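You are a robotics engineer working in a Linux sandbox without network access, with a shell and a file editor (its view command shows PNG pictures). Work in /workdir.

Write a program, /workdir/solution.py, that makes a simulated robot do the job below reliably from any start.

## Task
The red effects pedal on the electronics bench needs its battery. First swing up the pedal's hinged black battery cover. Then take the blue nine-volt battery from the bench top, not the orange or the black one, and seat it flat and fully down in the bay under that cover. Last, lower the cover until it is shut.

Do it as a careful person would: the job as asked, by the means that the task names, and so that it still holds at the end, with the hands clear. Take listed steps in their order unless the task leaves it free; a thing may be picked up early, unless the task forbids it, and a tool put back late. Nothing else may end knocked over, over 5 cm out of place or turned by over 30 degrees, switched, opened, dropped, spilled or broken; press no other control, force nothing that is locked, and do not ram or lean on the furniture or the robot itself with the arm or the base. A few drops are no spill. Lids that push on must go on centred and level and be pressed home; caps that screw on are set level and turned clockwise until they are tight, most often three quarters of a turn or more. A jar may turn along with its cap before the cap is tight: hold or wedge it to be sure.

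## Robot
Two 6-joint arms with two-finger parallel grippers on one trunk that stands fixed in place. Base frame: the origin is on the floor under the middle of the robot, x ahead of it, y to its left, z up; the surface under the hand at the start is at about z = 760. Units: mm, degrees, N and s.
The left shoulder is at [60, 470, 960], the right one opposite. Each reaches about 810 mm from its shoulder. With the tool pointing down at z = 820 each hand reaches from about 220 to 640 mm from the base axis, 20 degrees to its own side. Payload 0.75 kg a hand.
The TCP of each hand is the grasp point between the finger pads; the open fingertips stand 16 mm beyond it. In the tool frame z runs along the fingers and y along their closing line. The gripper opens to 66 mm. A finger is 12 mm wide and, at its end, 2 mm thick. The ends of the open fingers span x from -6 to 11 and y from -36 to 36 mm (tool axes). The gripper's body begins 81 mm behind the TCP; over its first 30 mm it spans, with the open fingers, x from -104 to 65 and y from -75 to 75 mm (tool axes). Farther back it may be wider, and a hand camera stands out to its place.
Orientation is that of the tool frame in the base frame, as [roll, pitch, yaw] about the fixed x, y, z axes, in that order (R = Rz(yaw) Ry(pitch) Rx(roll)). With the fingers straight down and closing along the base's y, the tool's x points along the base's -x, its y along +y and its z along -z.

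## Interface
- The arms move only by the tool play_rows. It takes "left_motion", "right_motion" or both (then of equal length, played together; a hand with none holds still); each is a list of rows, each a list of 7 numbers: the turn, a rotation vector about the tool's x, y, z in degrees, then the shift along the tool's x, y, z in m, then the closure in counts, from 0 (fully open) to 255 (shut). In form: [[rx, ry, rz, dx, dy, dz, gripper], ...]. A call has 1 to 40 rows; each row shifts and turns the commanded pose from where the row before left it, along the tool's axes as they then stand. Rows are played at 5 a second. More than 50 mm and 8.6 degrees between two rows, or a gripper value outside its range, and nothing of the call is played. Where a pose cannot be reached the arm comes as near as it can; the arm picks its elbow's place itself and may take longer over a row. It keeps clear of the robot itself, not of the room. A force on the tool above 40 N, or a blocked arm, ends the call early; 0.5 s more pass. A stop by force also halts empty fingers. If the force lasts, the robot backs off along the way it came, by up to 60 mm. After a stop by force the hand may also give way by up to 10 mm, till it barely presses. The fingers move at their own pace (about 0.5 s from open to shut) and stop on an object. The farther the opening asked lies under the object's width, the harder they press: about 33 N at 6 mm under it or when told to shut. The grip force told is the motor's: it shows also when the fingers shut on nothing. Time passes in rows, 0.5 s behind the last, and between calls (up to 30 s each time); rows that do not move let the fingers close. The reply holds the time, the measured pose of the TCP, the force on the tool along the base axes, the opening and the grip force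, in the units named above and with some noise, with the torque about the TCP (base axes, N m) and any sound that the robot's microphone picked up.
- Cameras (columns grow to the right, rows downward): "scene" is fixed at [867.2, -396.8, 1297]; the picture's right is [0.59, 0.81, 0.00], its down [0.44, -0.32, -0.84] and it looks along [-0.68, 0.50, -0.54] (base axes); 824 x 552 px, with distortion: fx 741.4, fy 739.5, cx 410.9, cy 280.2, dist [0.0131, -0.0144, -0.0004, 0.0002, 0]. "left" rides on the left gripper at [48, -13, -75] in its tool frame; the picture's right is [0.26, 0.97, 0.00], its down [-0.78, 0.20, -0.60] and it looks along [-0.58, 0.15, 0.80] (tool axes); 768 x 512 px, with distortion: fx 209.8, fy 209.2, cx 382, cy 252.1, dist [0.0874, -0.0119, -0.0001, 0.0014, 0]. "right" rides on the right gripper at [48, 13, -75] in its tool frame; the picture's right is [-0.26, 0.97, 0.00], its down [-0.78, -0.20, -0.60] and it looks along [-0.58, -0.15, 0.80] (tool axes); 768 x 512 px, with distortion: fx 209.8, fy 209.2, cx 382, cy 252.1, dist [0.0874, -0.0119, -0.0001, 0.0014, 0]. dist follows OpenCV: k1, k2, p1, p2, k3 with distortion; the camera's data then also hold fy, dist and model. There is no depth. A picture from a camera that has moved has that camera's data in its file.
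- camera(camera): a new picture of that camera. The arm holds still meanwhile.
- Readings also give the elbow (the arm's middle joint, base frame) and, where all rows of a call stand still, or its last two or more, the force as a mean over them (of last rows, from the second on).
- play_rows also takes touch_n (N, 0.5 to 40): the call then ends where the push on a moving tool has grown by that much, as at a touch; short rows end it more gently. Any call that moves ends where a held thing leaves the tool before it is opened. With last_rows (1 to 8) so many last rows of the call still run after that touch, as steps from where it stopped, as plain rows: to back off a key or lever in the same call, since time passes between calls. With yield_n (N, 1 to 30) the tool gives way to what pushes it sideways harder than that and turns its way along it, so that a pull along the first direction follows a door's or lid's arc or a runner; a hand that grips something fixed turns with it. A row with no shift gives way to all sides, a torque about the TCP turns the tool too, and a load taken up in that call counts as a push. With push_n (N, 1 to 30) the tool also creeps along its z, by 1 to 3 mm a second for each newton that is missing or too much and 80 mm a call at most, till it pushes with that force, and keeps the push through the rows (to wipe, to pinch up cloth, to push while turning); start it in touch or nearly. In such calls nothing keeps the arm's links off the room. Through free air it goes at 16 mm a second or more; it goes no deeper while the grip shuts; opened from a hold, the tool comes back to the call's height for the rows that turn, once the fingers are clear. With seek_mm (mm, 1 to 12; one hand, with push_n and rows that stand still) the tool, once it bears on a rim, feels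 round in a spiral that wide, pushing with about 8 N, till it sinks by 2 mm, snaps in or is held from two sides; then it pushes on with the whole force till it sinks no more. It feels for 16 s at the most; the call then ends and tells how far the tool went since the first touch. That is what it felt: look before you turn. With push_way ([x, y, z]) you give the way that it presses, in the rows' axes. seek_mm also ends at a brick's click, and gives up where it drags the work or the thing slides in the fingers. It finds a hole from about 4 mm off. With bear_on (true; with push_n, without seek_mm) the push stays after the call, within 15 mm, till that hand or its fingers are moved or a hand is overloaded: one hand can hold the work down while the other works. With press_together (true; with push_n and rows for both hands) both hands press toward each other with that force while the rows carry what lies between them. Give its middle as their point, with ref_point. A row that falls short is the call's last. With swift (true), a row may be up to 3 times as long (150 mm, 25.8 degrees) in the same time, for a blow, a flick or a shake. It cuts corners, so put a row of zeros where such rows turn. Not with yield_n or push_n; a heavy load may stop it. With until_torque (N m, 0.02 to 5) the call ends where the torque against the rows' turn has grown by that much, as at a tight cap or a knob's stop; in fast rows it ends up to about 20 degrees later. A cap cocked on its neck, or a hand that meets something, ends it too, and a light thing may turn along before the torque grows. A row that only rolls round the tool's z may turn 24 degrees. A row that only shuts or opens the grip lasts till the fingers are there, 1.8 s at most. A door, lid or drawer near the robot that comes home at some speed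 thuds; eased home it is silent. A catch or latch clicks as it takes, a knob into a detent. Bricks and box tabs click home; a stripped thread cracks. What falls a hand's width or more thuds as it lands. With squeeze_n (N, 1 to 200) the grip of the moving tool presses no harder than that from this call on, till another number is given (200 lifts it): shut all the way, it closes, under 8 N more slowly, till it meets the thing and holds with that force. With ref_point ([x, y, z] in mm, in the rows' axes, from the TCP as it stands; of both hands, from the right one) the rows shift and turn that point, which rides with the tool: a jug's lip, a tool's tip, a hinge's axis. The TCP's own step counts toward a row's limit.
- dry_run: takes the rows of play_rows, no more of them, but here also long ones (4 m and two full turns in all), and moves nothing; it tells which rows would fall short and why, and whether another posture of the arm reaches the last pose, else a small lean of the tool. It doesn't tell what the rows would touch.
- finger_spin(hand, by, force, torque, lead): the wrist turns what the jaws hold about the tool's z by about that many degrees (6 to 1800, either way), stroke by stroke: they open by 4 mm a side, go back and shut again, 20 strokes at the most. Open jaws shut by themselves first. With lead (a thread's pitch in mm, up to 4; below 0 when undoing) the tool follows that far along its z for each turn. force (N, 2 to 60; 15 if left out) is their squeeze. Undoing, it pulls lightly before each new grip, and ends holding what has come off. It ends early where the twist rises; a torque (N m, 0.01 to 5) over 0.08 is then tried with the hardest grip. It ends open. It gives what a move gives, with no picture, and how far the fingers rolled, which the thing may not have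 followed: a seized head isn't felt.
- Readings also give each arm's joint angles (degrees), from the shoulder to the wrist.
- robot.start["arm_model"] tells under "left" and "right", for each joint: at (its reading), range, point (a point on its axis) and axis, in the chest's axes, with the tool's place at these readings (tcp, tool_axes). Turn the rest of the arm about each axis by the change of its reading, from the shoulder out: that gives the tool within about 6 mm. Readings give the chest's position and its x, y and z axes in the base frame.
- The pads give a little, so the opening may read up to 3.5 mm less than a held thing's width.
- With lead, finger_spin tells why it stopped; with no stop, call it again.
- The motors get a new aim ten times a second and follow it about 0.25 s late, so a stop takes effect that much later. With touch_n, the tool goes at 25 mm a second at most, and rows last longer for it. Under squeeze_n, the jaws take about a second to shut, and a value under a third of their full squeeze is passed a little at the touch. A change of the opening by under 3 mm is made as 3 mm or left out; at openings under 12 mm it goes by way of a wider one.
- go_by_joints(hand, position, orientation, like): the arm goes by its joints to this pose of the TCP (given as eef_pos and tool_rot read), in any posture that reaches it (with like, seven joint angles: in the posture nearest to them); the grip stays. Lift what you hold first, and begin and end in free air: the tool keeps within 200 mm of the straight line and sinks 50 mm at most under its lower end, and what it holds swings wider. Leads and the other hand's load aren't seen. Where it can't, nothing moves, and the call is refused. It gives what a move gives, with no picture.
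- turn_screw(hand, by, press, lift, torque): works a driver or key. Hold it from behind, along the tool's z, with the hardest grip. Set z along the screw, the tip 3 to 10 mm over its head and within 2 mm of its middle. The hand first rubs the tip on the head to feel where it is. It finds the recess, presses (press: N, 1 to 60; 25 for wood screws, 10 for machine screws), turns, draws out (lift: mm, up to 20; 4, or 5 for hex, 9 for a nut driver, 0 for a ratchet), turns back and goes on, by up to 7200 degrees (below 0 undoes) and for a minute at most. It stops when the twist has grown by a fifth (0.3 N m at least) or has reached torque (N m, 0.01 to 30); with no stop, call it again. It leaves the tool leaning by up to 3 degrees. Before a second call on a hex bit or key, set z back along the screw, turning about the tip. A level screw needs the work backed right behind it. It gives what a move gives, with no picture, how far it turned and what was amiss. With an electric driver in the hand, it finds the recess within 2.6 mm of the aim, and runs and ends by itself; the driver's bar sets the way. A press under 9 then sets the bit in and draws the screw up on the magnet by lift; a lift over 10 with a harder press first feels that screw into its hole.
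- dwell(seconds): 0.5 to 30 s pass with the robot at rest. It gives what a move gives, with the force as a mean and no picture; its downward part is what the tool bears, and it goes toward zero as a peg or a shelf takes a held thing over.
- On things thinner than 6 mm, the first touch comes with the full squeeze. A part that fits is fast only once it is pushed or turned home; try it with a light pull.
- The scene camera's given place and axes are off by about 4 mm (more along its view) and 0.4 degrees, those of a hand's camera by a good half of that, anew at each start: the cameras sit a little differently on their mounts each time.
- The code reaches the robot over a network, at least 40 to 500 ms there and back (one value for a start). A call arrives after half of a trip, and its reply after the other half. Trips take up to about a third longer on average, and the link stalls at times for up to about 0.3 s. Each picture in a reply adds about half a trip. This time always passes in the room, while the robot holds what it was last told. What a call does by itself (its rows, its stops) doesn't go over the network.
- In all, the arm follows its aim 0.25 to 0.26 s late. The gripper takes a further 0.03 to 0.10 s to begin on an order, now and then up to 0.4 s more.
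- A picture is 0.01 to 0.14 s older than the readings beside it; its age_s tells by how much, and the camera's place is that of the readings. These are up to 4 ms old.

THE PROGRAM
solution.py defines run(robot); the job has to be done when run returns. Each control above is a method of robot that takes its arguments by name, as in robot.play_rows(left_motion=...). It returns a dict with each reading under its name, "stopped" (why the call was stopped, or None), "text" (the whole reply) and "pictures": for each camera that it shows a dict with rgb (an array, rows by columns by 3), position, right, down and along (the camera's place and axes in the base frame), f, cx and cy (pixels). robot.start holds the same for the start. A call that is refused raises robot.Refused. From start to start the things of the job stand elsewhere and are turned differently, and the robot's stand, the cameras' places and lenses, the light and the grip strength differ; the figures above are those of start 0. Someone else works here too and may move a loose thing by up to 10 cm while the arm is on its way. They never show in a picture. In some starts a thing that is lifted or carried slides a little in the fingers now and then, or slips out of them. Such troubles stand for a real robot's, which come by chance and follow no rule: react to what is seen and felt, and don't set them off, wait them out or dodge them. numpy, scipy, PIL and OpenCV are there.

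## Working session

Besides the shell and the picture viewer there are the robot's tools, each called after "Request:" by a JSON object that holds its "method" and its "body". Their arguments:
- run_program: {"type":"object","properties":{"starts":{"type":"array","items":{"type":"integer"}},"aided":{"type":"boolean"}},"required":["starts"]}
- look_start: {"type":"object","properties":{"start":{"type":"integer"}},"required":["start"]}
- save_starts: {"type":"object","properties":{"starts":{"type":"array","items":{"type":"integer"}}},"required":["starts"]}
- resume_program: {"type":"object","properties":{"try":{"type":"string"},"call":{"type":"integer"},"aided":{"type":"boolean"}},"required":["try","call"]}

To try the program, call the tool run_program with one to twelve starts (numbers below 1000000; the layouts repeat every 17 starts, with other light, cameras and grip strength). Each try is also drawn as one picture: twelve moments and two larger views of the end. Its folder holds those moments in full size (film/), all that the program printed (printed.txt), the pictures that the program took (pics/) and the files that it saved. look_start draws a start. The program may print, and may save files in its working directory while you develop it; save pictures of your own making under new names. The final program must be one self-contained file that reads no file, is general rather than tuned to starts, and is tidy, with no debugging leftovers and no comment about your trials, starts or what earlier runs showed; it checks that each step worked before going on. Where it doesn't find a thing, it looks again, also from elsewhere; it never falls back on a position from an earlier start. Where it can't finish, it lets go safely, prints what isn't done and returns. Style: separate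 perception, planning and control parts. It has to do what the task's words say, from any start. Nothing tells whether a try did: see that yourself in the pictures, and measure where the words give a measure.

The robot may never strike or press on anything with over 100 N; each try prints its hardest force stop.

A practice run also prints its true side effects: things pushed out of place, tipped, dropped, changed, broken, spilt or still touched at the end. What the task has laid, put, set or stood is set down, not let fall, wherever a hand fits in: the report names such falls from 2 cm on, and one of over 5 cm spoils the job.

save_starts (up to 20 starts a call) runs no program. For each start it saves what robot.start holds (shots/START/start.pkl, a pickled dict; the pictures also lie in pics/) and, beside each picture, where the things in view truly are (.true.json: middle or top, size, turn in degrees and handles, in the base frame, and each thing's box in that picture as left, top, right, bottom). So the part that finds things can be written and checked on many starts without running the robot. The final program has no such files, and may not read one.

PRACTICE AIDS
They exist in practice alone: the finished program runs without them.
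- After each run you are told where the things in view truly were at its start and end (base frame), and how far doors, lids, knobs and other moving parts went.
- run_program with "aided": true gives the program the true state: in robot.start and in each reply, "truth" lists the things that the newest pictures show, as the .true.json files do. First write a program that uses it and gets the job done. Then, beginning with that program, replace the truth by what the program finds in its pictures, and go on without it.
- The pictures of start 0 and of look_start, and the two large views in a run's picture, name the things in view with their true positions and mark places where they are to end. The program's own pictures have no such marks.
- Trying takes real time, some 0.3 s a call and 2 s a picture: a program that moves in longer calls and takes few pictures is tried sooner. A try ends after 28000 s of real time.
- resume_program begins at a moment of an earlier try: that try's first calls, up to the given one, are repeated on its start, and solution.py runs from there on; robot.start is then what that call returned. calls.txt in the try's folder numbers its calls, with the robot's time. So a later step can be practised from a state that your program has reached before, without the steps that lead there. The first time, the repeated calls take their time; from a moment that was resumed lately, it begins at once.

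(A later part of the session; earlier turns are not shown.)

```bash
cd /workdir/dev; cat p3_scene.py
```

```text
PEDAL, COVER, BATTERY = range(3)


@dataclass
class Scene:
    """Where things are believed to be; a held battery is given in the tool's frame."""

    pedal: Pose
    cover: float = 0.0
    battery: Pose = None
    held: bool = False

    def blocks(self):
        return [PEDAL_BLOCKS, COVER_BLOCKS] + [BATTERY_BLOCKS] * (self.battery is not None)

    def poses(self):
        return [self.pedal, self.pedal @ cover_pose(self.cover)] + [self.battery] * (self.battery is not None)

    def moved_to(self, pedal):
        """With the pedal elsewhere, and a lying battery in the same place relative to it."""
        if self.battery is None or self.held:
            return replace(self, pedal=pedal)
        return replace(self, pedal=pedal, battery=pedal @ self.pedal.inverse() @ self.battery)

    def nudged(self, steps):
        """Moved by the pedal's x, y and turn, the cover's angle and the battery's six steps."""
        moved = self.moved_to(self.pedal.nudged(np.array([steps[0], steps[1], 0, 0, 0, steps[2]])))
        return replace(moved, cover=self.cover + steps[3], battery=moved.battery and moved.battery.nudged(steps[4:]))


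# How far a battery may be from where it is believed, in its six steps.
LYING = (6, 6, 0.1, 0.1, 0.1, 6)
LOOSE = (4, 4, 4, 8, 8, 8)
GRIPPED = (3, 1.5, 3, 1.5, 6, 2)


@dataclass
class View:
    """A picture, and its camera's pose as it depends on six unknown errors."""

    picture: Picture
    camera_at: callable
    spread: np.ndarray

    def seen_from(self, scene, errors):
        """The poses of the scene's bodies in the camera's frame."""
        poses = [self.camera_at(errors).inverse() @ pose for pose in scene.poses()]
        if scene.held:
            poses[BATTERY] = self.picture.mount.inverse() @ scene.battery
        return poses

    def outline(self, scene):
        poses = self.seen_from(scene, np.zeros(6))
        return visible_outline(self.picture, scene.blocks(), poses), poses

    def pixels(self, points):
        return self.picture.project(self.camera_at(np.zeros(6)).inverse()(points))


@dataclass
class Match:
    """A fitted scene; surprise tells how far the camera and the pedal are from what was expected."""

    scene: Scene
    errors: np.ndarray
    fit: Fit
    surprise: float

    def merit(self):
        return self.fit.count(PEDAL, COVER, BATTERY) * self.fit.share(PEDAL, COVER, BATTERY)

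    def shows_pedal(self):
        return max(self.fit.share(PEDAL), self.fit.share(PEDAL, COVER)) > 0.62 and self.fit.count(PEDAL, COVER) > 50

    def shows_cover(self):
        return self.fit.share(COVER) > 0.6 and self.fit.count(COVER) > 20

    def shows_battery(self):
        return self.fit.share(BATTERY) > 0.62 and self.fit.count(BATTERY) > 15


def match(view, scene, pedal=(3, 3, 1.5), cover=2.0, battery=LYING, guesses=1, first=0.0):
    """Fit the scene to a view; pedal, cover and battery tell how sure each is beforehand.

    While the fit is poor it is begun again from other first guesses.
    """
    spread = np.r_[view.spread, pedal, cover, battery]
    starts = np.random.default_rng(0).normal(size=(guesses, len(spread))) * spread
    starts[0] = first
    best = None
    for start in starts:
        fit = fit_outline(view.picture, lambda poses: visible_outline(view.picture, scene.blocks(), poses),
                          lambda values: view.seen_from(scene.nudged(values[6:]), values[:6]), spread, start)
        found = Match(scene.nudged(fit.values[6:]), fit.values[:6], fit, np.linalg.norm((fit.values / spread)[:9]))
        best = max(best or found, found, key=Match.merit)
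        if best.fit.share(PEDAL, COVER, BATTERY) > 0.88:
            break
    return best


def edge_scores(view, outline, poses, shifts, gap):
    """How well the outline lies on edges of its kind, for each shift in the base frame."""
    picture = view.picture
    _, normals = outline.in_picture(picture, poses)
    pixels = picture.project(outline.placed(poses) + (shifts @ view.camera_at(np.zeros(6)).R)[:, None])
    fall = ((picture.sample(pixels - gap * normals) - picture.sample(pixels + gap * normals))
            * outline.contrast).sum(-1)
    return (np.tanh(fall / 20) * picture.inside(pixels)).sum(1)


def colour_mask(rgb, colour):
    red, green, blue = np.moveaxis(rgb, -1, 0) / (rgb.sum(-1) + 30)
    if colour == "red":
        return (red - green > 0.11) & (blue - green > -0.03)
    if colour == "blue":
        return blue - red > 0.02
    return (red - blue > 0.04) & (green - blue > 0.3 * (red - green)) & (red > green) & (rgb.max(-1) > 25)


def colour_spots(view, colour, height, least, most):
    """Places at a height over the bench where a patch of a colour shows, of least to most mm²."""
    picture, camera = view.picture, view.camera_at(np.zeros(6))
    mask = cv2.morphologyEx(colour_mask(picture.rgb, colour).astype(np.uint8), cv2.MORPH_CLOSE, np.ones((5, 5)))
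    _, _, sizes, centres = cv2.connectedComponentsWithStats(mask)
    spots = []
    for area, centre in zip(sizes[1:, cv2.CC_STAT_AREA], centres[1:]):
        if area < 40:
            continue
        ray, beside, below = picture.rays(centre + [(0, 0), (1, 0), (0, 1)]) @ camera.R.T
        distance = (BENCH_Z + height - camera.p[2]) / min(ray[2], -1e-3)
        size = area * np.linalg.norm(np.cross(beside - ray, below - ray)) * distance ** 2
        place = camera.p + distance * ray
        if least < size < most and 250 < place[0] < 750 and abs(place[1]) < 450:
            spots.append((size, place))
    return [place for _, place in sorted(spots, key=lambda spot: -spot[0])]


def best_places(view, scene_at, bodies, spot, yaws, reach, step):
    """The three scenes that suit the view best, of those with a thing near a spot."""
    steps = np.arange(-reach, reach + 0.1, step)
    shifts = np.array([(x, y, 0) for x in steps for y in steps])
    distance = np.linalg.norm(spot - view.camera_at(np.zeros(6)).p)
    gap = max(2.0, step * min(view.picture.focal[0] / distance, 1.5))
    found = []
    for yaw in yaws:
        outline, poses = view.outline(scene_at(spot, yaw))
        outline = outline.select(np.isin(outline.body, bodies))
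        if len(outline.body):
            scores = edge_scores(view, outline, poses, shifts, gap)
            found.append((scores.max(), scene_at(spot + shifts[scores.argmax()], yaw)))
    return [scene for _, scene in sorted(found, key=lambda item: -item[0])[:3]]


def find_pedal(view, cover=0.0):
    """Search the whole view for the pedal."""
    def scene_at(place, yaw):
        return Scene(Pose.flat(place[0], place[1], BENCH_Z, yaw), cover)

    matches = [match(view, scene, pedal=(10, 10, 5))
               for spot in colour_spots(view, "red", 35, 2500, 40000)[:2]
               for scene in best_places(view, scene_at, (PEDAL, COVER), spot, range(-90, 91, 6), 60, 5)]
    return max((found for found in matches if found.shows_pedal()),
               key=lambda found: found.fit.count(PEDAL, COVER), default=None)


def refind_pedal(view, scene):
    """Search for the pedal; it has moved only if the camera's errors do not explain where it shows."""
    moved = find_pedal(view, scene.cover)
    if moved is None:
        return None
    first = np.r_[moved.errors, scene.pedal.step_to(moved.scene.pedal)[[0, 1, 5]], np.zeros(7)]
    unmoved = match(view, replace(scene, cover=moved.scene.cover), first=first)
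    return unmoved if unmoved.shows_pedal() and unmoved.surprise < 5 else moved


def locate(view, scene, **doubts):
    """Fit the scene to a view, and search for the pedal if it does not show where it should."""
    found = match(view, scene, guesses=5, **doubts)
    if found.fit.share(PEDAL) < 0.75:
        return max(found, refind_pedal(view, scene) or found, key=Match.merit)
    return found


def find_cover(view, scene):
    """Fit the scene, whatever the cover's angle is."""
    def score(angle):
        outline, poses = view.outline(replace(scene, cover=angle))
        outline = outline.select(outline.body == COVER)
        return edge_scores(view, outline, poses, np.zeros((1, 3)), 4.0)[0] if len(outline.body) else 0

    angles = sorted(range(0, 101, 4), key=score)[-3:] + [scene.cover]
    return max((match(view, replace(scene, cover=angle), cover=5.0) for angle in angles),
               key=Match.merit)


def top_colours(view, found):
    """The colours on the battery's top, in rows along its length; NaN where it is hidden."""
    poses = view.seen_from(found.scene, found.errors)
    along, across = np.meshgrid(np.linspace(-19, 19, 20), np.linspace(-9, 9, 13))
    points = poses[BATTERY](np.c_[along.ravel(), across.ravel(), np.full(along.size, BATTERY_SIZE[2] / 2)])
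    pixels = view.picture.project(points)
    colours = view.picture.sample(pixels)
    in_sight = first_hits(found.scene.blocks(), poses, unit(points))[1] == "blue"
    colours[~in_sight | view.picture.screened(points) | ~view.picture.inside(pixels)] = np.nan
    return colours.reshape(along.shape + (3,))


def is_blue(view, found):
    colours = top_colours(view, found).reshape(-1, 3)
    colours = colours[~np.isnan(colours[:, 0])]
    return len(colours) > 40 and np.median((colours[:, 2] - colours[:, 0]) / (colours.sum(1) + 30)) > 0.005


def terminals_ahead(view, found):
    """Above zero if the terminals are at the battery's +x end, below if at the other.

    The label's large letters cross its middle at the terminals' end; at the
    other end the middle is plain, between two lines of small letters.
    """
    light = top_colours(view, found)[..., 0]
    middle = light[5:8].mean(0) - (light[1:4].mean(0) + light[9:12].mean(0)) / 2
    ends = [middle[-7:], middle[:9]]
    if any(np.isnan(end).all() for end in ends):
        return 0.0
    return (np.nanmean(ends[0]) - np.nanmean(ends[1])) / np.nanmean(light)


def facing_terminals(view, found):
    """The matched battery's pose, turned so that its x points to the terminals."""
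    reverse = terminals_ahead(view, found) < -0.12
    return found.scene.battery @ Pose.flat(0, 0, 0, 180 * reverse)


def find_battery(view, scene):
    """Search the whole view for the blue battery, on the bench or in the pedal."""
    def scene_at(place, yaw):
        return replace(scene, battery=Pose.flat(*place, yaw), held=False)

    matches = []
    for height in (0, BAY_FLOOR[2] + BAY_SIZE[2] / 2):
        for spot in colour_spots(view, "blue", height + 14, 120, 2500)[:4]:
            in_pedal = (np.abs(scene.pedal.inverse()(spot)[:2]) < (80, 42)).all()
            if height and not in_pedal:
                continue
            spot[2] -= 14 - BATTERY_SIZE[2] / 2
            matches += [match(view, guess, battery=LOOSE if height else LYING)
                        for guess in best_places(view, scene_at, (BATTERY,), spot, range(0, 180, 10), 20, 2.5)]
    return max((found for found in matches if found.shows_battery() and is_blue(view, found)),
               key=lambda found: found.fit.count(BATTERY) * found.fit.share(BATTERY), default=None)


def scene_view(picture):
    return View(picture, picture.pose.nudged, np.array([1.0, 1.0, 3.0, 0.05, 0.05, 0.05]))
```

```bash
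cd /workdir/dev; cat p4_kin.py p5a_room.py p5b_plan.py
```

```text
# ---------------------------------------------------------------------------
# Planning
# ---------------------------------------------------------------------------

SIDES = ("left", "right")
JOINTS = [0, 1, 3, 4, 5, 6]
AJAR = 30.0          # cover angle up to which the tab is pulled
STRADDLE = 66        # opening of the fingers astride the cover
UPRIGHT = 95.0       # cover angle for putting the battery in
BEHIND = 25.0        # degrees by which a finger starts behind the cover
HOVER = 26.0         # height of the last look before a grasp
CARRY = 24.0         # height at which the battery is carried
GATE = -120.0        # x, in the pedal's frame, from which the battery goes in
REGRASP_COST = 7.0


class Trouble(Exception):
    """A step cannot be done."""


class Linkage:
    """The kinematics of one arm."""

    def __init__(self, start, side):
        model = start["arm_model"][side]
        chest = Pose(start["chest position"])
        self.zero = np.array(model["at"], float)[JOINTS]
        self.low, self.high = np.array(model["range"], float)[JOINTS].T
        self.points = chest(np.array(model["point"])[JOINTS])
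        self.axes = unit(np.array(model["axis"])[JOINTS])
        self.tool = chest @ Pose(model["tcp"], Rotation.from_matrix(np.array(model["tool_axes"]).T).as_matrix())

    def corrected(self, errors):
        """The same arm, with each joint turned farther than it reads by its error."""
        other = copy.copy(self)
        other.zero = self.zero - errors
        return other

    def frames(self, joints):
        """The tool's pose, and a point and the direction of each joint's axis."""
        frame, points, axes = Pose(), [], []
        for point, axis, change in zip(self.points, self.axes, joints - self.zero):
            points.append(frame(point))
            axes.append(frame.R @ axis)
            spin = turn(axis * change)
            frame = frame @ Pose(point - spin @ point, spin)
        return frame @ self.tool, np.array(points), np.array(axes)

    def pose(self, joints):
        return self.frames(joints)[0]

    def jacobian(self, joints):
        """The tool's pose, and its shift and turn for a degree of each joint."""
        tool, points, axes = self.frames(joints)
        return tool, np.vstack([np.radians(np.cross(axes, tool.p - points)).T, axes.T])

    def solve(self, target, seed):
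        """The joint angles near seed that reach the target, or None."""
        joints = np.array(seed, float)
        weight = np.array([1, 1, 1, 3, 3, 3])
        for _ in range(30):
            tool, slopes = self.jacobian(joints)
            error, slopes = tool.step_to(target) * weight, slopes * weight[:, None]
            if np.abs(error).max() < 0.01:
                return joints
            change = np.linalg.solve(slopes.T @ slopes + 1e-3 * np.eye(6), slopes.T @ error)
            joints += change * min(1, 25 / np.abs(change).max())
        return None

    def posture(self, target):
        """The joint angles for a target with the elbow up and the wrist bent down."""
        wrist = target(self.tool.inverse()(self.points[4]))
        if np.linalg.norm(wrist - self.points[1]) > 600:
            return None
        ahead, home = wrist - self.points[0], self.points[4] - self.points[0]
        swing = np.degrees(np.arctan2(ahead[1], ahead[0]) - np.arctan2(home[1], home[0]))
        seed = np.array([self.zero[0] + swing * self.axes[0, 2], 45, 70, 0, 60, 0])
        seed[5] = turn_of(self.pose(seed).R.T @ target.R)[2] * np.sign(self.axes[5] @ self.tool.R[:, 2])
        joints = self.solve(target, seed)
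        if joints is not None and wrap(joints[4]) < 0:
            joints[3:] = joints[3] + 180, -joints[4], joints[5] + 180
        return None if joints is None else wrap(joints)

    def line(self, joints, target, step):
        """Joint angles along the straight way to the target, or None."""
        start = self.pose(joints)
        change = start.step_to(target)
        count = int(np.ceil(max(np.linalg.norm(change[:3]) / step, np.linalg.norm(change[3:]) / (0.3 * step), 1)))
        path = [joints]
        for index in range(1, count + 1):
            path.append(self.solve(start.nudged(change * index / count), path[-1]))
            if path[-1] is None:
                return None
        return path[1:]


def leaning(tilt, heading, roll=0.0):
    """A tool that points down, leans by tilt towards heading and has its camera underneath."""
    return turn((0, 0, heading)) @ turn((0, 180 - tilt, 0)) @ turn((0, 0, roll))


def placed(rotation, point, on_tool=(0, 0, 0)):
    """The tool's pose that brings a point of the tool to a place."""
    return Pose(np.asarray(point, float) - rotation @ np.asarray(on_tool, float), rotation)


def box_points(low, high, spacing):
    """Points on the faces of a box."""
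    axes = [np.linspace(a, b, int(np.ceil((b - a) / spacing)) + 1) for a, b in zip(low, high)]
    points = np.stack(np.meshgrid(*axes), -1).reshape(-1, 3)
    return points[((points == low) | (points == high)).any(1)]


@lru_cache
def hand_points(opening, up_to=16.0):
    """Points on a hand, in the tool's frame, no farther along the fingers than up_to."""
    parts = [box_points(low, high, 15) for low, high in HAND_BOXES]
    for z in np.linspace(up_to, -80, 18):
        back, front, thick = (np.interp(z, FINGER_SECTIONS[:, 0], sizes) for sizes in FINGER_SECTIONS.T[1:])
        finger = box_points((back, opening / 2, z), (front, opening / 2 + thick, z), 9)
        parts += [finger, finger * (1, -1, 1)]
    return np.vstack(parts)


class Room:
    """What a hand has to keep clear of."""

    def __init__(self, scene, other_hand=None):
        self.scene = replace(scene, battery=None) if scene.held else scene
        self.other_hand = None if other_hand is None else cKDTree(other_hand)

    def clearance(self, points):
        """The distance to the bench, to the things of the job and to the other hand."""
        gaps = [points[:, 2].min() - BENCH_Z]
        for blocks, pose in zip(self.scene.blocks(), self.scene.poses()):
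            local = pose.inverse()(points)
            for block in blocks:
                outside = np.maximum(np.maximum(block.low - local, local - block.high), 0)
                gaps.append(np.sqrt((outside * outside).sum(1).min()))
        if self.other_hand is not None:
            gaps.append(self.other_hand.query(points, distance_upper_bound=60)[0].min() - 12)
        return min(gaps)

    def headroom(self, points):
        """The distance to where other things may stand: beside the pedal, and higher farther off."""
        x, y, z = self.scene.pedal.inverse()(points).T
        height = 40 + np.clip(1.5 * (np.maximum(np.abs(y) - 130, x - 70)), 0, 160)
        return np.maximum(z - height, -85 - x).min()


def comfort(joints):
    """How many degrees a posture has to spare before it gets awkward."""
    return min(2 * (69.3 - joints[1]), joints[2] - 30, 115 - abs(joints[3]),
               joints[4] - 12, 122 - joints[4], 170 - abs(joints[5]))
def strain(linkage, room, poses, opening, up_to=16.0):
    """How poorly some poses suit an arm; infinite if one is out of reach or in collision."""
    worst = 0.0
    for pose in poses:
        joints = linkage.posture(pose)
        if joints is None or comfort(joints) <= 0:
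            return np.inf
        points = pose(hand_points(opening, up_to))
        clearance = room.clearance(points)
        if clearance <= 0.3:
            return np.inf
        worst = max(worst, 40 / (comfort(joints) + 1) + 20 / (clearance + 2) + 0.15 * max(0, -room.headroom(points)))
    return worst


def cheapest(options, what):
    """The best of some (cost, choice) pairs."""
    cost, choice = min(options, key=lambda option: option[0], default=(np.inf, None))
    if not np.isfinite(cost):
        raise Trouble(f"there is no way to {what}")
    return choice


def route(linkage, room, joints, target, opening):
    """Joint angles from here to a target, by way of a raised arm where something is in between."""
    end = linkage.posture(target)
    if end is None:
        raise Trouble("a place is out of reach")

    def gap(posture):
        points = linkage.pose(posture)(hand_points(opening))
        return min(room.clearance(points), room.headroom(points) + 10)

    def between(*postures):
        return [step for a, b in zip(postures, postures[1:])
                for step in np.linspace(a, b, int(np.abs(b - a).max() / 4) + 2)[1:] if np.abs(b - a).max() > 0]

    best, first, last = None, gap(joints), gap(end)
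    for shoulder, elbow in ((0, 0), (4, 2), (8, 8), (12, 8), (16, 16), (25, 22), (35, 35)):
        lift = np.array([0, -shoulder, elbow, 0, 0, 0])
        path = between(joints, joints + lift, end + lift, end) or [end]
        places = np.array([linkage.pose(posture).p for posture in [joints] + path])
        wanted = np.minimum(first + 0.15 * np.linalg.norm(places - places[0], axis=1),
                            last + 0.15 * np.linalg.norm(places - places[-1], axis=1))[1:]
        spare = min(gap(posture) - min(want - 3, 22) for posture, want in zip(path, wanted))
        if spare >= 0:
            return path
        best = max(best or (spare, path), (spare, path), key=lambda option: option[0])
    return best[1]


def outwards(side):
    return 1 if side == "left" else -1


def rest_pose(side):
    return Pose((300, 270 * outwards(side), 1000), leaning(0, -20 * outwards(side)))


def lookout_pose(side, scene):
    """In front of the pedal and well above it."""
    return scene.pedal @ Pose((-135, 0, 125), leaning(38, -15 * outwards(side)))


@dataclass
class Stance:
    """How one hand leans for a step at the pedal."""

    side: str
    tilt: float
    heading: float = 0.0

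    def at(self, scene, point, on_tool):
        return scene.pedal @ placed(leaning(self.tilt, self.heading), point, on_tool)

    def astride(self, scene, angle=0.0, roll=26.0, below=3.0):
        """From the side, with one finger under the cover's tab and the other over the cover near its hinge."""
        side = outwards(self.side)
        return scene.pedal @ placed(leaning(self.tilt, self.heading, roll * side),
                                    cover_pose(angle)((-72.5, 15 * side, -3.3 - below)), (-4, -STRADDLE / 2 * side, 4))

    def on_tab(self, scene, angle, back=0.0):
        """With the cover's tab between the fingertips."""
        return self.at(scene, cover_pose(angle)((-72, 0, -3)) - (back, 0, 0), (-1.5, 0, 8))

    def on_pedal(self, scene, above=0.0):
        """With shut fingers on the pedal's top, between the hinge and the controls."""
        return self.at(scene, (-4, 23 * outwards(self.side), PEDAL_TOP + above), (10, 0, 16))

    def under_cover(self, scene, angle):
        """With the fingertips against the cover's inner face."""
        return self.at(scene, cover_pose(angle)((-np.interp(angle, (30, 90), (62, 57)), 0, -2.5)), (0, 0, 16))

    def behind_cover(self, scene, angle):
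        """With shut fingers against the cover's outer face, from the side."""
        across = np.interp(angle, (10, 70), (18, 28)) * outwards(self.side)
        return self.at(scene, cover_pose(angle)((-55, across, 0.3)), (10, 0, 16))


def plan_freeing(linkages, scene):
    """The stances of the hand that pulls the tab and of the one that holds the pedal down."""
    options = []
    for opener, holder in itertools.permutations(linkages):
        cost, pull = min(((strain(linkages[opener], Room(scene), poses, 48, -20.0) + 0.05 * stance.tilt, stance)
                          for stance in (Stance(opener, tilt) for tilt in (45, 50, 55))
                          for poses in [[stance.on_tab(scene, 0), stance.on_tab(scene, AJAR)]]),
                         key=lambda option: option[0])
        if not np.isfinite(cost):
            continue
        room = Room(scene, np.vstack([pull.on_tab(scene, angle)(hand_points(48)) for angle in (0, AJAR)]))
        for tilt, heading in itertools.product(range(46, 67, 4), range(45, 91, 5)):
            hold = Stance(holder, tilt, -heading * outwards(holder))
            effort = strain(linkages[holder], room, [hold.on_pedal(scene)], 0, -12.0)
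            if np.isfinite(effort):
                shoulder = linkages[holder].posture(hold.on_pedal(scene))[1]
                options.append((cost + effort + max(0, shoulder - 60), (pull, hold)))
    return cheapest(options, "open the cover")


def plan_prying(linkages, scene):
    """The stance that levers the cover out of its catch."""
    return cheapest(((strain(linkages[side], Room(scene), [pose, pose @ Pose((0, 0, -20))], STRADDLE)
                      + 0.25 * abs(tilt - 64) + 0.1 * abs(heading - 75), stance)
                     for side, tilt, heading in itertools.product(linkages, (56, 60, 64), (60, 65, 70, 75, 80))
                     for stance in [Stance(side, tilt, -heading * outwards(side))]
                     for pose in [stance.astride(scene)]), "open the cover")


def plan_raising(linkages, scene):
    """The stance that pushes the freed cover right up."""
    return cheapest(((strain(linkages[side], Room(replace(scene, cover=UPRIGHT)),
                             [stance.under_cover(scene, UPRIGHT)], 0, -15.0)
                      + strain(linkages[side], Room(replace(scene, cover=UPRIGHT)), [stance.under_cover(scene, AJAR)], 0)
                      + 0.04 * heading + 0.1 * abs(tilt - 60), stance)
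                     for side, tilt, heading in itertools.product(linkages, (55, 60, 65), (0, 10, 20, 25))
                     for stance in [Stance(side, tilt, -heading * outwards(side))]), "raise the cover")


def plan_shutting(linkages, scene):
    """The stance that reaches behind the cover and lowers it."""
    options = []
    for side, tilt, heading in itertools.product(linkages, range(45, 66, 5), range(50, 81, 5)):
        stance = Stance(side, tilt, -heading * outwards(side))
        shut = stance.behind_cover(scene, 0)
        cost = (strain(linkages[side], Room(scene), [stance.behind_cover(scene, scene.cover + BEHIND)], 0)
                + strain(linkages[side], Room(replace(scene, cover=0.0)), [shut], 0, -12.0))
        if np.isfinite(cost):
            options.append((cost + max(0, linkages[side].posture(shut)[1] - 60), stance))
    return cheapest(options, "shut the cover")


def levelled(battery):
    """A battery's pose, turned the least that lays it on a broad face."""
    return Pose.flat(*battery.p, battery.yaw)


def in_bay(scene, skew=0.0):
    """The pose of a seated battery, with its terminals towards the contacts."""
    return scene.pedal @ Pose.flat(*(BAY_FLOOR + UP * BATTERY_SIZE[2] / 2), skew - 90)


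def is_seated(scene):
    battery = scene.pedal.inverse() @ scene.battery
    off = np.abs(battery.p - BAY_FLOOR - UP * BATTERY_SIZE[2] / 2)
    return (off < (4.5, 6, 2.5)).all() and battery.tilt < 7 and abs(np.cos(np.radians(battery.yaw))) < 0.3


@dataclass
class Grasp:
    """A hold on the battery; quarter counts turns from its terminals to the hand's heading."""

    side: str
    quarter: int
    tilt: float

    @property
    def width(self):
        return BATTERY_SIZE[0 if self.quarter % 2 else 1]

    @property
    def opening(self):
        return self.width + 14

    def on(self, battery, above=0.0):
        return levelled(battery) @ placed(leaning(self.tilt, 90 * self.quarter),
                                          UP * (4.5 + above), (5, 0, 11))

    def strain(self, linkages, scene, battery):
        return strain(linkages[self.side], Room(replace(scene, battery=None)),
                      [self.on(battery), self.on(battery, HOVER)], self.width + 6)


def seating_grasps(linkages, scene):
    """The grasps that can set the battery into the bay: (strain, grasp, skew)."""
    found = []
    for side, tilt in itertools.product(linkages, range(25, 61, 5)):
        grasp = Grasp(side, 1, tilt)
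        cost, skew = min((strain(linkages[side], Room(replace(scene, battery=None)),
                                 [grasp.on(in_bay(scene, skew), above) for above in (0, 20)], 45, -45.0)
                          + 2 * abs(skew) + 0.1 * tilt, skew) for skew in np.array([0, -1.5, -3]) * outwards(side))
        if np.isfinite(cost):
            found.append((cost, grasp, skew))
    return found


def plan_transfer(linkages, scene):
    """The next grasp, and either the skew in the bay or a pose on the bench to regrasp from."""
    seatings = seating_grasps(linkages, scene)

    def seating_from(battery):
        return min(((cost + grasp.strain(linkages, scene, battery), (grasp, skew)) for cost, grasp, skew in seatings),
                   key=lambda option: option[0], default=(np.inf, None))

    options = [seating_from(scene.battery)]
    easiest = min((cost for cost, _, _ in seatings), default=np.inf)
    if options[0][0] > easiest + REGRASP_COST:
        grasps = [Grasp(*choice) for choice in itertools.product(linkages, range(4), range(5, 46, 10))]
        picks = sorted(((grasp.strain(linkages, scene, scene.battery), grasp) for grasp in grasps),
                       key=lambda option: option[0])[:12]
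        for x, y, yaw in itertools.product((-135, -185), (-50, 0, 50), range(-150, -29, 30)):
            stage = scene.pedal @ Pose.flat(x, y, BATTERY_SIZE[2] / 2, yaw)
            onward = seating_from(stage)[0] + REGRASP_COST + 0.01 * np.linalg.norm(stage.p - scene.battery.p)
            for cost, grasp in picks:
                cost += 0.01 * abs(wrap(stage.yaw - scene.battery.yaw))
                if cost + onward < min(option[0] for option in options):
                    options.append((max(cost, grasp.strain(linkages, scene, stage)) + onward, (grasp, stage)))
    return cheapest(options, "take the battery")


def carrying_way(scene, side, grip, start, goal):
    """Tool poses that lift the battery, draw it clear of the pedal and bring it to a goal.

    grip is the battery's pose in the tool's frame. The hand turns by way of the
    heading that points away from its shoulder, which keeps the wrist in range.
    """
    lifted = levelled(start).shifted(UP * max(BENCH_Z + BATTERY_SIZE[2] / 2 + CARRY - start.p[2], 17))
    drawn = lifted.shifted(scene.pedal.R[:, 0] * min(0, GATE - scene.pedal.inverse()(start.p)[0]))
    first, last = (wrap(Pose(R=pose.R @ grip.R.T @ leaning(0, 0).T).yaw + 50 * outwards(side)) for pose in (drawn, goal))
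    swing = [Pose.flat(*(drawn.p + share * (goal.p - drawn.p)), drawn.yaw + share * (last - first))
             for share in (0.25, 0.5, 0.75)]
    return [pose @ grip.inverse() for pose in (lifted, drawn, *swing, goal)]
```

```bash
cd /workdir/dev; cat p6_arm.py p7_job.py
```

```text
# ---------------------------------------------------------------------------
# Control
# ---------------------------------------------------------------------------

class Controls:
    """The robot, its newest readings and the poses that its hands were last told to take."""

    def __init__(self, robot):
        self.robot, self.readings = robot, dict(robot.start)
        self.commands = {side: self.pose(side) for side in SIDES}

    def pose(self, side):
        angles = Rotation.from_euler("xyz", self.readings[f"{side}_tool_rot"], degrees=True)
        return Pose(self.readings[f"{side}_eef_pos"], angles.as_matrix())

    def note(self, reply):
        """Keep a reply's readings; False if the call was stopped, which resets the commands."""
        self.readings.update(reply)
        if reply["stopped"]:
            self.commands = {side: self.pose(side) for side in SIDES}
        return not reply["stopped"]

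    def play(self, side, rows, end):
        self.commands[side] = end
        return all(self.note(self.robot.play_rows(**{f"{side}_motion": rows[first:first + 40]}))
                   for first in range(0, len(rows), 40))

    def picture(self, camera):
        self.note(self.robot.dwell(seconds=0.5))
        return Picture(self.robot.camera(camera=camera)["pictures"][camera])


class Arm:
    """One arm with its camera, moved so that its joints' friction is made up for.

    A joint rests while its command is within a band around its angle, so each
    joint is commanded to the edge of that band in the way that it has to turn.
    The band's middle, the sag, is learnt from every free move.
    """

    BAND = np.array([0.15, 1.15, 0.4, 0.3, 0.22, 0.3])
    JITTER = np.array([0.07, 0.2, 0.25, 0.25, 0.22, 0.25])
    CARE = np.array([1.0, 1.0, 0.8, 0.5, 0.5, 0.5])
    STIFFNESS = np.array([4.0, 4.0, 6.0, 1.3, 4.0, 0.37])
    FIRST_DOUBT = np.array([1.0, 1.0, 1.3, 3.0, 2.0, 3.0])
    LATER_DOUBT = np.array([0.25, 0.3, 0.4, 0.6, 0.6, 0.6])

    def __init__(self, controls, side):
        start = controls.robot.start
        self.controls, self.side = controls, side
        self.nominal = self.linkage = Linkage(start, side)
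        self.doubt = self.FIRST_DOUBT
        self.closure = 0
        self.sag = np.array([0.0, -0.6, 0.1, -0.1, -0.1, 0.0])
        self.goal = self.joints()
        picture = Picture(start["pictures"][side])
        self.mount, _ = find_mount(picture, controls.pose(side).inverse() @ picture.pose, self.opening())

    def read(self, name):
        return self.controls.readings[f"{self.side}_{name}"]

    def opening(self):
        return float(self.read("opening"))

    def joints(self):
        """The joint angles as read, made finer with the tool's reading."""
        coarse = np.array(self.read("joint angles"), float)[JOINTS]
        tool, slopes = self.nominal.jacobian(coarse)
        weight = np.array([1, 1, 1, 0.7, 0.7, 0.7])
        slopes = slopes * weight[:, None]
        return coarse + np.linalg.solve(slopes.T @ slopes + 0.2 * np.eye(6),
                                        slopes.T @ (tool.step_to(self.controls.pose(self.side)) * weight))

    def pose(self):
        """Where the tool truly is, as far as the pictures have shown."""
        return self.linkage.pose(self.joints())

    def points(self):
        return self.pose()(hand_points(round(self.opening())))

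    def picture(self):
        picture = self.controls.picture(self.side)
        picture.add_fingers(self.mount, self.opening())
        return picture

    def view(self, picture):
        """The view of a picture that was taken where the arm now is."""
        joints, linkage = self.joints(), self.linkage
        return View(picture, lambda errors: linkage.pose(joints + errors) @ self.mount, self.doubt)

    def correct(self, errors):
        """Take in the joints' errors that a picture has shown."""
        self.linkage, self.doubt = self.linkage.corrected(errors), self.LATER_DOUBT

    def lead(self):
        joints = self.joints()
        commanded = self.nominal.solve(self.controls.commands[self.side], joints)
        return np.zeros(6) if commanded is None else commanded - joints

    def play(self, commands):
        """Play commanded joint angles as rows; False if the robot stopped early."""
        rows, pose = [], self.controls.commands[self.side]
        for joints in commands:
            change = pose.step_to(self.nominal.pose(np.clip(joints, self.nominal.low + 0.2, self.nominal.high - 0.2)))
            count = int(max(np.linalg.norm(change[:3]) / 48, np.linalg.norm(change[3:]) / 8.3)) + 1
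            for _ in range(count):
                shift, spin = pose.R.T @ change[:3] / count, pose.R.T @ change[3:] / count
                rows.append([*spin.tolist(), *(shift / 1000).tolist(), self.closure])
                pose = pose.nudged(change / count)
        return self.controls.play(self.side, rows, pose)

    def grip(self, opening):
        """Open or shut the fingers; returns the opening that they reach."""
        closure = int(np.clip(255 * (1 - opening / 66), 0, 255))
        if closure != self.closure:
            self.closure = closure
            self.controls.play(self.side, [[0, 0, 0, 0, 0, 0, closure]] * 3, self.controls.commands[self.side])
        return self.opening()

    def follow(self, path, free=True):
        """Follow joint angles; free tells that nothing is touched at the end."""
        before = last = self.joints()
        way, commands = np.zeros(6), []
        driven = np.ptp(np.vstack([before, *path]), axis=0) > self.JITTER / 2
        for index, joints in enumerate(path):
            coming = path[min(index + 1, len(path) - 1)] - last
            way = np.where(np.abs(coming) > 0.02, np.sign(coming), way) * driven
            commands.append(joints + self.sag + way * self.BAND)
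            last = joints
        self.goal = last
        done = self.play(commands + commands[-1:])
        if done and free:
            self.learn(way, before)
        return done

    def learn(self, way, before):
        """Correct the sag of the joints that were driven, by how they came to rest."""
        seen = self.lead() - way * self.BAND - self.sag
        moved = (self.joints() - before) * way > self.JITTER / 2
        if np.abs(seen * moved).max() > 2.5:
            # The robot has cut a row short, so its command is not the one that was sent.
            self.controls.commands[self.side] = self.nominal.pose(self.joints() + self.sag + way * self.BAND)
        else:
            self.sag = self.sag + np.where(moved, 0.4 * seen, 0.3 * way * self.JITTER)

    def miss(self):
        return self.pose().step_to(self.linkage.pose(self.goal))

    def settle(self, tolerance=1.0, tries=10):
        """Close in on the goal, driving as few and as steady joints as will do."""
        for _ in range(tries):
            miss, joints = self.miss() * self.CARE, self.joints()
            if np.linalg.norm(miss) < tolerance:
                return True
            slopes = self.linkage.jacobian(joints)[1] * self.CARE[:, None]
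            risk = 0.35 * (np.linalg.norm(slopes, axis=0) * self.JITTER) ** 2
            options = []
            for chosen in np.array(list(itertools.product((0, 1), repeat=6)))[1:]:
                change = np.linalg.lstsq(slopes * chosen, miss, rcond=None)[0] * chosen
                options.append((((slopes @ change - miss) ** 2).sum() + risk @ chosen, change))
            change = cheapest(options, "settle")
            if not self.play([joints + change + self.sag + np.sign(change) * self.BAND]):
                return False
            self.learn(np.sign(change), joints)
        return False

    def move(self, *targets, step=15.0, free=True):
        """Go along straight lines through true poses."""
        path = [self.joints()]
        for target in targets:
            leg = self.linkage.line(path[-1], target, step)
            if leg is None:
                raise Trouble(f"the {self.side} arm cannot reach far enough")
            path += leg
        return self.follow(path[1:], free)

    def push(self, force, torque=(0, 0, 0), shares=(0.5, 0.8, 1, 1)):
        """Press with shares of a force and a torque (N mm) in turn, as far as the shoulder's range allows."""
        joints = self.joints()
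        slopes = self.linkage.jacobian(joints)[1]
        lead = (np.degrees(slopes[:3].T) @ force + slopes[3:].T @ torque) / 1000 / self.STIFFNESS
        lead += np.clip(lead, -self.BAND, self.BAND)
        lead *= min(1.0, (self.nominal.high[1] - 0.3 - joints[1] - self.sag[1]) / max(lead[1], 1e-6))
        return self.play(joints + self.sag + np.outer(shares, lead))
class Job:
    """The steps of the job, each checked and tried again if it did not work."""

    def __init__(self, robot):
        self.controls = Controls(robot)
        self.arms = {side: Arm(self.controls, side) for side in SIDES}
        self.scene = None

    def linkages(self):
        return {side: arm.linkage for side, arm in self.arms.items()}

    def other(self, arm):
        return next(other for other in self.arms.values() if other is not arm)

    # Moving in free air

    def travel(self, arm, target):
        room = Room(self.scene, self.other(arm).points())
        if not arm.follow(route(arm.linkage, room, arm.joints(), target, round(arm.opening()))):
            raise Trouble(f"the {arm.side} arm was stopped on its way")

    def rest(self, arm):
        if np.linalg.norm(arm.pose().p - rest_pose(arm.side).p) > 50:
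            self.travel(arm, rest_pose(arm.side))

    def use(self, side):
        """One arm, with the other out of its way."""
        self.rest(self.other(self.arms[side]))
        return self.arms[side]

    # Looking

    def take_in(self, arm, found):
        """Believe what a match shows, and keep the old belief about the rest."""
        if found.shows_pedal():
            arm.correct(found.errors)
            self.scene = self.scene.moved_to(found.scene.pedal)
            if found.shows_cover():
                self.scene = replace(self.scene, cover=found.scene.cover)
        if found.shows_battery():
            battery = found.scene.battery
            if not (found.shows_pedal() or self.scene.held):
                battery = arm.pose() @ arm.linkage.pose(arm.joints() + found.errors).inverse() @ battery
            self.scene = replace(self.scene, battery=battery)
        return found

    def look(self, arm, **doubts):
        picture = arm.picture()
        found = self.take_in(arm, locate(arm.view(picture), self.scene, **doubts))
        if found.shows_pedal() and found.fit.share(COVER) < 0.75:
            found = self.take_in(arm, find_cover(arm.view(picture), self.scene))
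        return found

    def sight_pedal(self, arm, **doubts):
        if not self.look(arm, **doubts).shows_pedal():
            raise Trouble("the pedal is not to be seen")

    def survey(self):
        """Find the pedal and the battery with the scene camera."""
        view = scene_view(Picture(self.controls.robot.start["pictures"]["scene"]))
        found = find_pedal(view)
        if found is None:
            raise Trouble("the pedal is not to be seen")
        self.scene = found.scene
        found = find_battery(view, self.scene)
        if found:
            self.scene = replace(self.scene, battery=facing_terminals(view, found))

    def inspect(self, arm):
        """Look at the pedal and its cover from the front."""
        self.travel(arm, lookout_pose(arm.side, self.scene))
        arm.grip(66)
        self.sight_pedal(arm)

    # Opening the cover

    def hold_down(self, hold):
        arm = self.arms[hold.side]
        arm.grip(66)
        self.travel(arm, hold.on_pedal(self.scene, 45) @ Pose((0, 0, -35)))
        self.sight_pedal(arm)
        arm.grip(0)
        arm.move(hold.on_pedal(self.scene, 12))
        arm.settle(2.0)
        arm.move(hold.on_pedal(self.scene, -3), step=5, free=False)
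        arm.push(-14 * UP)
        arm.push(-22 * UP)

    def free_catch(self):
        pull, hold = plan_freeing(self.linkages(), self.scene)
        opener, holder = self.arms[pull.side], self.arms[hold.side]
        for arm in (holder, opener):
            self.inspect(self.use(arm.side))
        opener.grip(48)
        self.travel(opener, pull.on_tab(self.scene, 0, back=35).shifted(28 * UP))
        self.hold_down(hold)
        self.sight_pedal(opener)
        opener.move(pull.on_tab(self.scene, 0, back=16))
        opener.settle(1.5)
        opener.move(pull.on_tab(self.scene, 0), step=4)
        opener.settle(1.5)
        if abs(opener.grip(0) - 28) < 3:
            start = opener.pose().p[2]
            for force in range(2, 26, 2):
                if not opener.push(force * UP) or opener.pose().p[2] > start + 4:
                    break
            self.look(opener, cover=6.0)
            opener.move(*(pull.on_tab(self.scene, angle) for angle in np.linspace(self.scene.cover, AJAR, 4)[1:]),
                        step=4, free=False)
            opener.push(0 * UP)
        opener.grip(48)
        opener.move(opener.pose() @ Pose((0, 0, -35)))
        holder.move(hold.on_pedal(self.scene, 30), hold.on_pedal(self.scene, 45) @ Pose((0, 0, -35)))
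        self.inspect(self.use(opener.side))

    def raise_cover(self):
        stance = plan_raising(self.linkages(), self.scene)
        arm = self.use(stance.side)
        arm.grip(0)
        first = stance.under_cover(self.scene, max(self.scene.cover - 10, 18))
        self.travel(arm, first.shifted(-45 * self.scene.pedal.R[:, 0]))
        arm.move(first, *(stance.under_cover(self.scene, angle) for angle in np.linspace(self.scene.cover, UPRIGHT - 8, 7)),
                 step=5, free=False)
        self.scene = replace(self.scene, cover=UPRIGHT - 8)
        self.look(arm, cover=6.0)
        arm.move(stance.under_cover(self.scene, UPRIGHT), step=3, free=False)
        arm.move(arm.pose() @ Pose((0, 0, -35)))
        self.scene = replace(self.scene, cover=UPRIGHT)
        self.inspect(arm)

    def open_cover(self):
        for _ in range(3):
            if self.scene.cover > UPRIGHT - 5:
                return
            if self.scene.cover < 18:
                self.free_catch()
            else:
                self.raise_cover()
        raise Trouble("the cover does not open")

    # Putting the battery in

    def pick(self, grasp):
        """Take the battery; False if it is not where it was believed or is not held."""
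        arm = self.use(grasp.side)
        planned = self.scene.battery
        arm.grip(66)
        self.travel(arm, grasp.on(planned, 65))
        self.look(arm)
        arm.grip(grasp.opening)
        arm.move(grasp.on(self.scene.battery, HOVER))
        arm.settle(1.5)
        self.look(arm)
        arm.move(grasp.on(self.scene.battery), step=5)
        arm.settle(1.5)
        if abs(arm.grip(0) - grasp.width) > 5:
            return False
        self.scene = replace(self.scene, battery=arm.pose().inverse() @ levelled(self.scene.battery), held=True)
        return True

    def carry(self, arm, goal):
        grip = self.scene.battery
        arm.move(*carrying_way(self.scene, arm.side, grip, arm.pose() @ grip, goal), step=10)
        self.look(arm, battery=GRIPPED)

    def bring(self, arm, goal, **options):
        return arm.move(goal @ self.scene.battery.inverse(), **options)

    def let_go(self, arm, gap):
        battery = arm.pose() @ self.scene.battery
        arm.push(0 * UP)
        arm.grip(arm.opening() + gap)
        self.scene = replace(self.scene, battery=battery, held=False)
        arm.move(arm.pose().shifted(28 * UP), step=7)
        arm.grip(66)

    def stage(self, arm, goal):
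        self.carry(arm, goal.shifted(CARRY * UP))
        self.bring(arm, goal.shifted(-2 * UP), step=5, free=False)
        self.let_go(arm, 14)

    def insert(self, arm, skew):
        gate = self.scene.pedal.R[:, 0] * (GATE - BAY_FLOOR[0])
        self.carry(arm, in_bay(self.scene, skew).shifted(gate + 20 * UP))
        self.bring(arm, in_bay(self.scene, skew).shifted(19 * UP), step=8)
        arm.settle(1.5)
        self.look(arm, battery=GRIPPED)
        self.bring(arm, in_bay(self.scene, skew).shifted(14 * UP), step=4)
        arm.settle(1.0)
        self.bring(arm, in_bay(self.scene, skew).shifted(-2 * UP), step=4, free=False)
        self.let_go(arm, 8)
        self.inspect(arm)
        self.look(arm, battery=LOOSE)

    def seat_battery(self):
        for _ in range(3):
            if is_seated(self.scene):
                return
            grasp, onward = plan_transfer(self.linkages(), self.scene)
            if self.pick(grasp):
                step = self.stage if isinstance(onward, Pose) else self.insert
                step(self.arms[grasp.side], onward)
        if not is_seated(self.scene):
            raise Trouble("the battery is not seated")

    # Shutting the cover

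    def shut_cover(self):
        stance = plan_shutting(self.linkages(), self.scene)
        arm = self.use(stance.side)
        arm.grip(66)
        self.travel(arm, stance.behind_cover(self.scene, self.scene.cover + BEHIND) @ Pose((0, 0, -70)))
        self.look(arm)
        arm.grip(0)
        start = self.scene.cover + BEHIND
        arm.move(stance.behind_cover(self.scene, start), step=8)
        arm.move(*(stance.behind_cover(self.scene, angle) for angle in np.linspace(start, 12, 10)), step=5, free=False)
        arm.move(stance.behind_cover(self.scene, -3), step=2, free=False)
        for force in (4, 8, 12, 16):
            arm.push(-force * UP)
        self.scene = replace(self.scene, cover=0.0)
        arm.move(stance.behind_cover(self.scene, 0).shifted(40 * UP))
        self.inspect(arm)


def run(robot):
    job = Job(robot)
    try:
        job.survey()
        job.open_cover()
        job.seat_battery()
        job.shut_cover()
    except Trouble as trouble:
        print(f"Not done: {trouble}.")
    for arm in job.arms.values():
        job.rest(arm)
```

```bash
cd /workdir/dev; cat x1.py x2.py rep.py dbg.py; cat ../runs/021/printed.txt 2>/dev/null | head -50; ls ../runs/021* | head -30
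```

```text
# ---- development tracing (not part of the final program)
import pickle as _pk
np.set_printoptions(suppress=True,linewidth=250,precision=1)
_L=[]; _T={}; _N=[0]; _out=open('trace.txt','w')
def _p(*a): print(f'[{_N[0]}]',*a,file=_out,flush=True)
class _Robot:
    def __init__(s,r): s._r=r; s.start=r.start
    def __getattr__(s,n):
        f=getattr(s._r,n)
        def g(**k):
            r=f(**k); _N[0]+=1
            if r.get('truth'): _T['now']=r['truth']
            extra=[l for l in r['text'].split('\n') if not l.startswith(('time','left_','right_','chest','left joints','right joints','stops so far','stopped in')) and l.strip() and n!='camera']
            if r.get('stopped') or extra: _p('  !!',n,r.get('stopped'),str(extra)[:300])
            return r
        return g
def _truth():
    T=_T.get('now') or []; o={}
    for t in T:
        if t['name']=='overdrive pedal': o['P']=t
        if t['name']=='overdrive battery cover': o['C']=t['now']
    return o,[t for t in T if t['name']=='nine-volt battery']
def _wrap(cls,name,after):
    f=getattr(cls,name)
    def g(s,*a,**k):
        n=_N[0]; r=f(s,*a,**k); after(s,a,k,r,_N[0]-n); return r
    setattr(cls,name,g)
def _enter(name):
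    f=getattr(Job,name)
    def g(s,*a,**k):
        _p('==',name,*[x.side if isinstance(x,Arm) else (x.p,round(x.yaw)) if isinstance(x,Pose) else x for x in a],'t',s.controls.readings['time']); return f(s,*a,**k)
    setattr(Job,name,g)
_wrap(Arm,'follow',lambda s,a,k,r,n:(_p(' go',s.side[0],len(a[0]),'at',s.pose().p-(0,0,760),'miss',s.miss(),'' if k.get('free',(a+(True,))[1]) else 'touch'),_L.append(dict(kind='go',side=s.side,q=s.joints(),lead=s.lead(),sag=s.sag,goal=s.goal,F=s.read('contact_force'),T=s.read('wrist_torque')))))
_wrap(Arm,'settle',lambda s,a,k,r,n:_p(' settle',s.side[0],n,r,s.miss()))
_wrap(Arm,'grip',lambda s,a,k,r,n:n and _p(' grip',s.side[0],round(a[0]),r))
_wrap(Arm,'push',lambda s,a,k,r,n:(_p(' push',s.side[0],a[0],'at',s.pose().p-(0,0,760),'F',s.read('contact_force'),'lead',s.lead(),'q2',round(s.joints()[1],1),'open',s.opening(),'other z',[round(v[2]-760,1) for n,v in s.controls.readings.items() if n.endswith('eef_pos') and not n.startswith(s.side)]),_L.append(dict(kind='push',side=s.side,q=s.joints(),lead=s.lead(),sag=s.sag,F=s.read('contact_force'),T=s.read('wrist_torque')))))
_view=Arm.picture
def _v(s):
    v=_view(s); _L.append(dict(kind='view',n=_N[0],side=s.side,q=s.joints(),zero=s.linkage.zero,doubt=s.doubt,mount=(s.mount.p,s.mount.R),opening=s.opening(),truth=_T.get('now'),scene=_flat(_J[0].scene))); return v
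Arm.picture=_v
def _flat(S): return S and dict(pedal=(S.pedal.p,S.pedal.R),cover=S.cover,battery=S.battery and (S.battery.p,S.battery.R),held=S.held)
def _took(s,a,k,r,n):
    arm,f=a[0],r; S=s.scene; o,bs=_truth(); P=S.pedal
    line=[' LOOK',arm.side[0],'ped %.2f/%d cov %.2f/%d bat %.2f/%d'%(f.fit.share(0),f.fit.count(0),f.fit.share(1),f.fit.count(1),f.fit.share(2),f.fit.count(2)),'err',f.errors,'P',P.p[:2],round(P.yaw,1),'cover',round(f.scene.cover,1)]
    if S.battery:
        B=P.inverse()@(arm.pose()@S.battery if S.held else S.battery); line+=['B',B.p,round(B.yaw),round(B.tilt)]
        if S.held: line+=['grip',S.battery.p]
    if 'P' in o:
        TP=Pose.flat(*o['P']['centre'][:2],760,o['P']['yaw']+90); line+=['|| P',o['P']['centre'][:2],o['P']['yaw']+90,o['P']['tilt'],'cover',o.get('C')]
        if bs and S.battery:
            b=min(bs,key=lambda t:np.linalg.norm(TP.inverse()(t['centre'])-B.p)); line+=['B',TP.inverse()(b['centre']),round(wrap(b['yaw']-TP.yaw)),b['tilt']]
    _p(*line)
_wrap(Job,'take_in',_took)
for _n in [n for n in vars(Job) if n in ('free_catch','hold_down','raise_cover','pick','stage','insert','shut_cover','let_go','search','lower_cover','recover','find_battery','seek_battery','seek_pedal','put_down','tip_over','pull_tab')]: _enter(_n)
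_J=[]; _init=Job.__init__
def _i(s,r): _J.append(s); _init(s,r)
Job.__init__=_i
_run=run
def run(robot):
    try: _run(_Robot(robot))
    finally: _pk.dump(dict(log=_L,start={k:v for k,v in robot.start.items() if k!='pictures'}),open('log.pkl','wb')); _out.close()


def _exp(self):
    stance = plan_prying(self.linkages(), self.scene)
    _p(stance)
    arm = self.use(stance.side); s=outwards(arm.side)
    self.inspect(arm)
    arm.grip(STRADDLE)
    self.travel(arm, (stance.astride(self.scene) @ Pose((0, 0, -40))).shifted(10 * UP))
    self.sight_pedal(arm)
    arm.move(stance.astride(self.scene) @ Pose((0, 0, -16)))
    arm.settle(1.5)
    self.sight_pedal(arm)
    arm.move(stance.astride(self.scene), step=4)
    arm.settle(1.5)
    thumb=(10,34*s,16)
    def state(tag):
        P=self.scene.pedal.inverse()@arm.pose(); U=P(thumb); Lf=P((-4,-33*s,4))
        _p('STEP',tag,'U',U,'L',Lf,'F',arm.read('contact_force'),'T',np.array(arm.read('wrist_torque')),'open',arm.opening())
        return U,Lf
    state('in')
    arm.move(stance.astride(self.scene,roll=20.5,below=0),step=4,free=False); state('touch')
    def bear(down,torque,**k):
        T=arm.pose()
        return arm.push(-down*UP,np.cross(T(thumb)-T.p,-down*UP)+torque*self.scene.pedal.R[:,1],**k)
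    bear(14,0); U0,L0=state('14')
    torque=1200; Lf=L0
    while Lf[2]<39.7+9 and torque<=4300:
        before=Lf[2]; down=min(26,6+torque/130)
        ok=bear(down,torque,shares=(0.55,1,1,1,0.45,0.45)); U,Lf=state((round(down),torque))
        if U[2]>U0[2]+3: break
        if Lf[2]<before+1.0: torque+=500
    self.look(arm, cover=6.0)
    arm.push(0*UP); state('rest')
    if Lf[2]>39.7+7 and U[2]<U0[2]+3:
        arm.move(*(stance.astride(self.scene,a,roll=18,below=0) for a in (12,21,30)),step=4,free=False); state('arc')
        self.scene=replace(self.scene,cover=30.)
        self.look(arm, cover=6.0)
        arm.move(stance.astride(self.scene,30,roll=18,below=6), step=4)
    else:
        arm.move(stance.astride(self.scene),step=4)
    arm.move(arm.pose() @ Pose((0, 0, -35)))
    self.look(arm, cover=6.0)
def _run(robot):
    job=Job(robot); job.survey(); _exp(job)
exec(open('/workdir/dev/lib.py').read()); exec(open('/workdir/dev/dbg.py').read())
import time
np.set_printoptions(precision=1)
def unflat(d): return d and Scene(Pose(*d['pedal']),d['cover'],d['battery'] and Pose(*d['battery']),d['held'])
def rundir(run): return glob.glob(f'/workdir/runs/{run}*')[0]
def views(run):
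    D=rundir(run); L=pickle.load(open(D+'/log.pkl','rb')); out={}
    F=iter(sorted((f[:-4] for f in glob.glob(D+'/pics/*.png') if 'scene' not in f and '/000_' not in f),key=lambda f:int(os.path.basename(f).split('_')[0])))
    for e in L['log']:
        if e['kind']!='view': continue
        K=Linkage(L['start'],e['side']); K.zero=e['zero']; m=Pose(*e['mount'])
        f=next(F,'none')
        if not os.path.exists(f+'.png'): continue
        def mk(K=K,m=m,e=e,f=f):
            p=loadpic(f); p.add_fingers(m,e['opening']); return View(p,lambda er:K.pose(e['q']+er)@m,e['doubt']),unflat(e['scene']),e
        out[e['n']]=mk
    return out
def desc(f): return 'None' if f is None else 'ped %.2f/%d cov %.2f/%d bat %.2f/%d'%(f.fit.share(0),f.fit.count(0),f.fit.share(1),f.fit.count(1),f.fit.share(2),f.fit.count(2))+f' err {f.errors} P {f.scene.pedal.p[:2]} {f.scene.pedal.yaw:.1f} cover {f.scene.cover:.1f} sur {f.surprise:.1f}'
def show(v,f,text='',half=(150,110),z=2,centre=None):
    poses=v.seen_from(f.scene,f.errors); return draw(v.picture,visible_outline(v.picture,f.scene.blocks(),poses),poses,half=half,z=z,text=text,centre=centre)
import json,pickle,glob,os,sys
np.set_printoptions(suppress=True,linewidth=200,precision=2)
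def loadraw(path):
    d=json.load(open(path+'.json')); d={k:(np.array(v) if isinstance(v,list) else v) for k,v in d.items()}
    d['rgb']=cv2.imread(path+'.png')[:,:,::-1].copy(); return d
def loadpic(path):
    p=Picture(loadraw(path)); p.name=path; return p
def draw(pic,outline,poses,half=(110,85),z=2.5,gamma=.65,text='',centre=None):
    px,n=outline.in_picture(pic,poses)
    c=(px.min(0)+px.max(0))/2 if centre is None else np.array(centre)
    x0,y0=c[0]-half[0],c[1]-half[1]
    M=np.array([[z,0,-x0*z],[0,z,-y0*z]],float)
    im=cv2.warpAffine((255*(np.clip(pic.rgb[:,:,::-1],0,255)/255.)**gamma).astype(np.uint8),M,(int(2*half[0]*z),int(2*half[1]*z)),flags=cv2.INTER_CUBIC)
    if len(px):
        e,n,s=find_edges(pic,outline,poses,2); ok=(np.abs(((e-px)*n).sum(1))/(n*n).sum(1)<1.2)&(s>3.7)
        for p,o in zip(px@M[:,:2].T+M[:,2],ok): cv2.circle(im,tuple((p*16).astype(int)),20,(0,255,0) if o else (255,255,0),-1,cv2.LINE_AA,4)
    cv2.putText(im,text,(3,14),0,.45,(255,255,255),1); return im
def grid(o,cols,name='/workdir/m1.png'):
    o=list(o)
    while len(o)%cols: o.append(o[0]*0)
    cv2.imwrite(name,np.vstack([np.hstack(o[i:i+cols]) for i in range(0,len(o),cols)]))
calls.txt
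film
film.png
log.pkl
pics
printed.txt
solution.py
trace.txt
```

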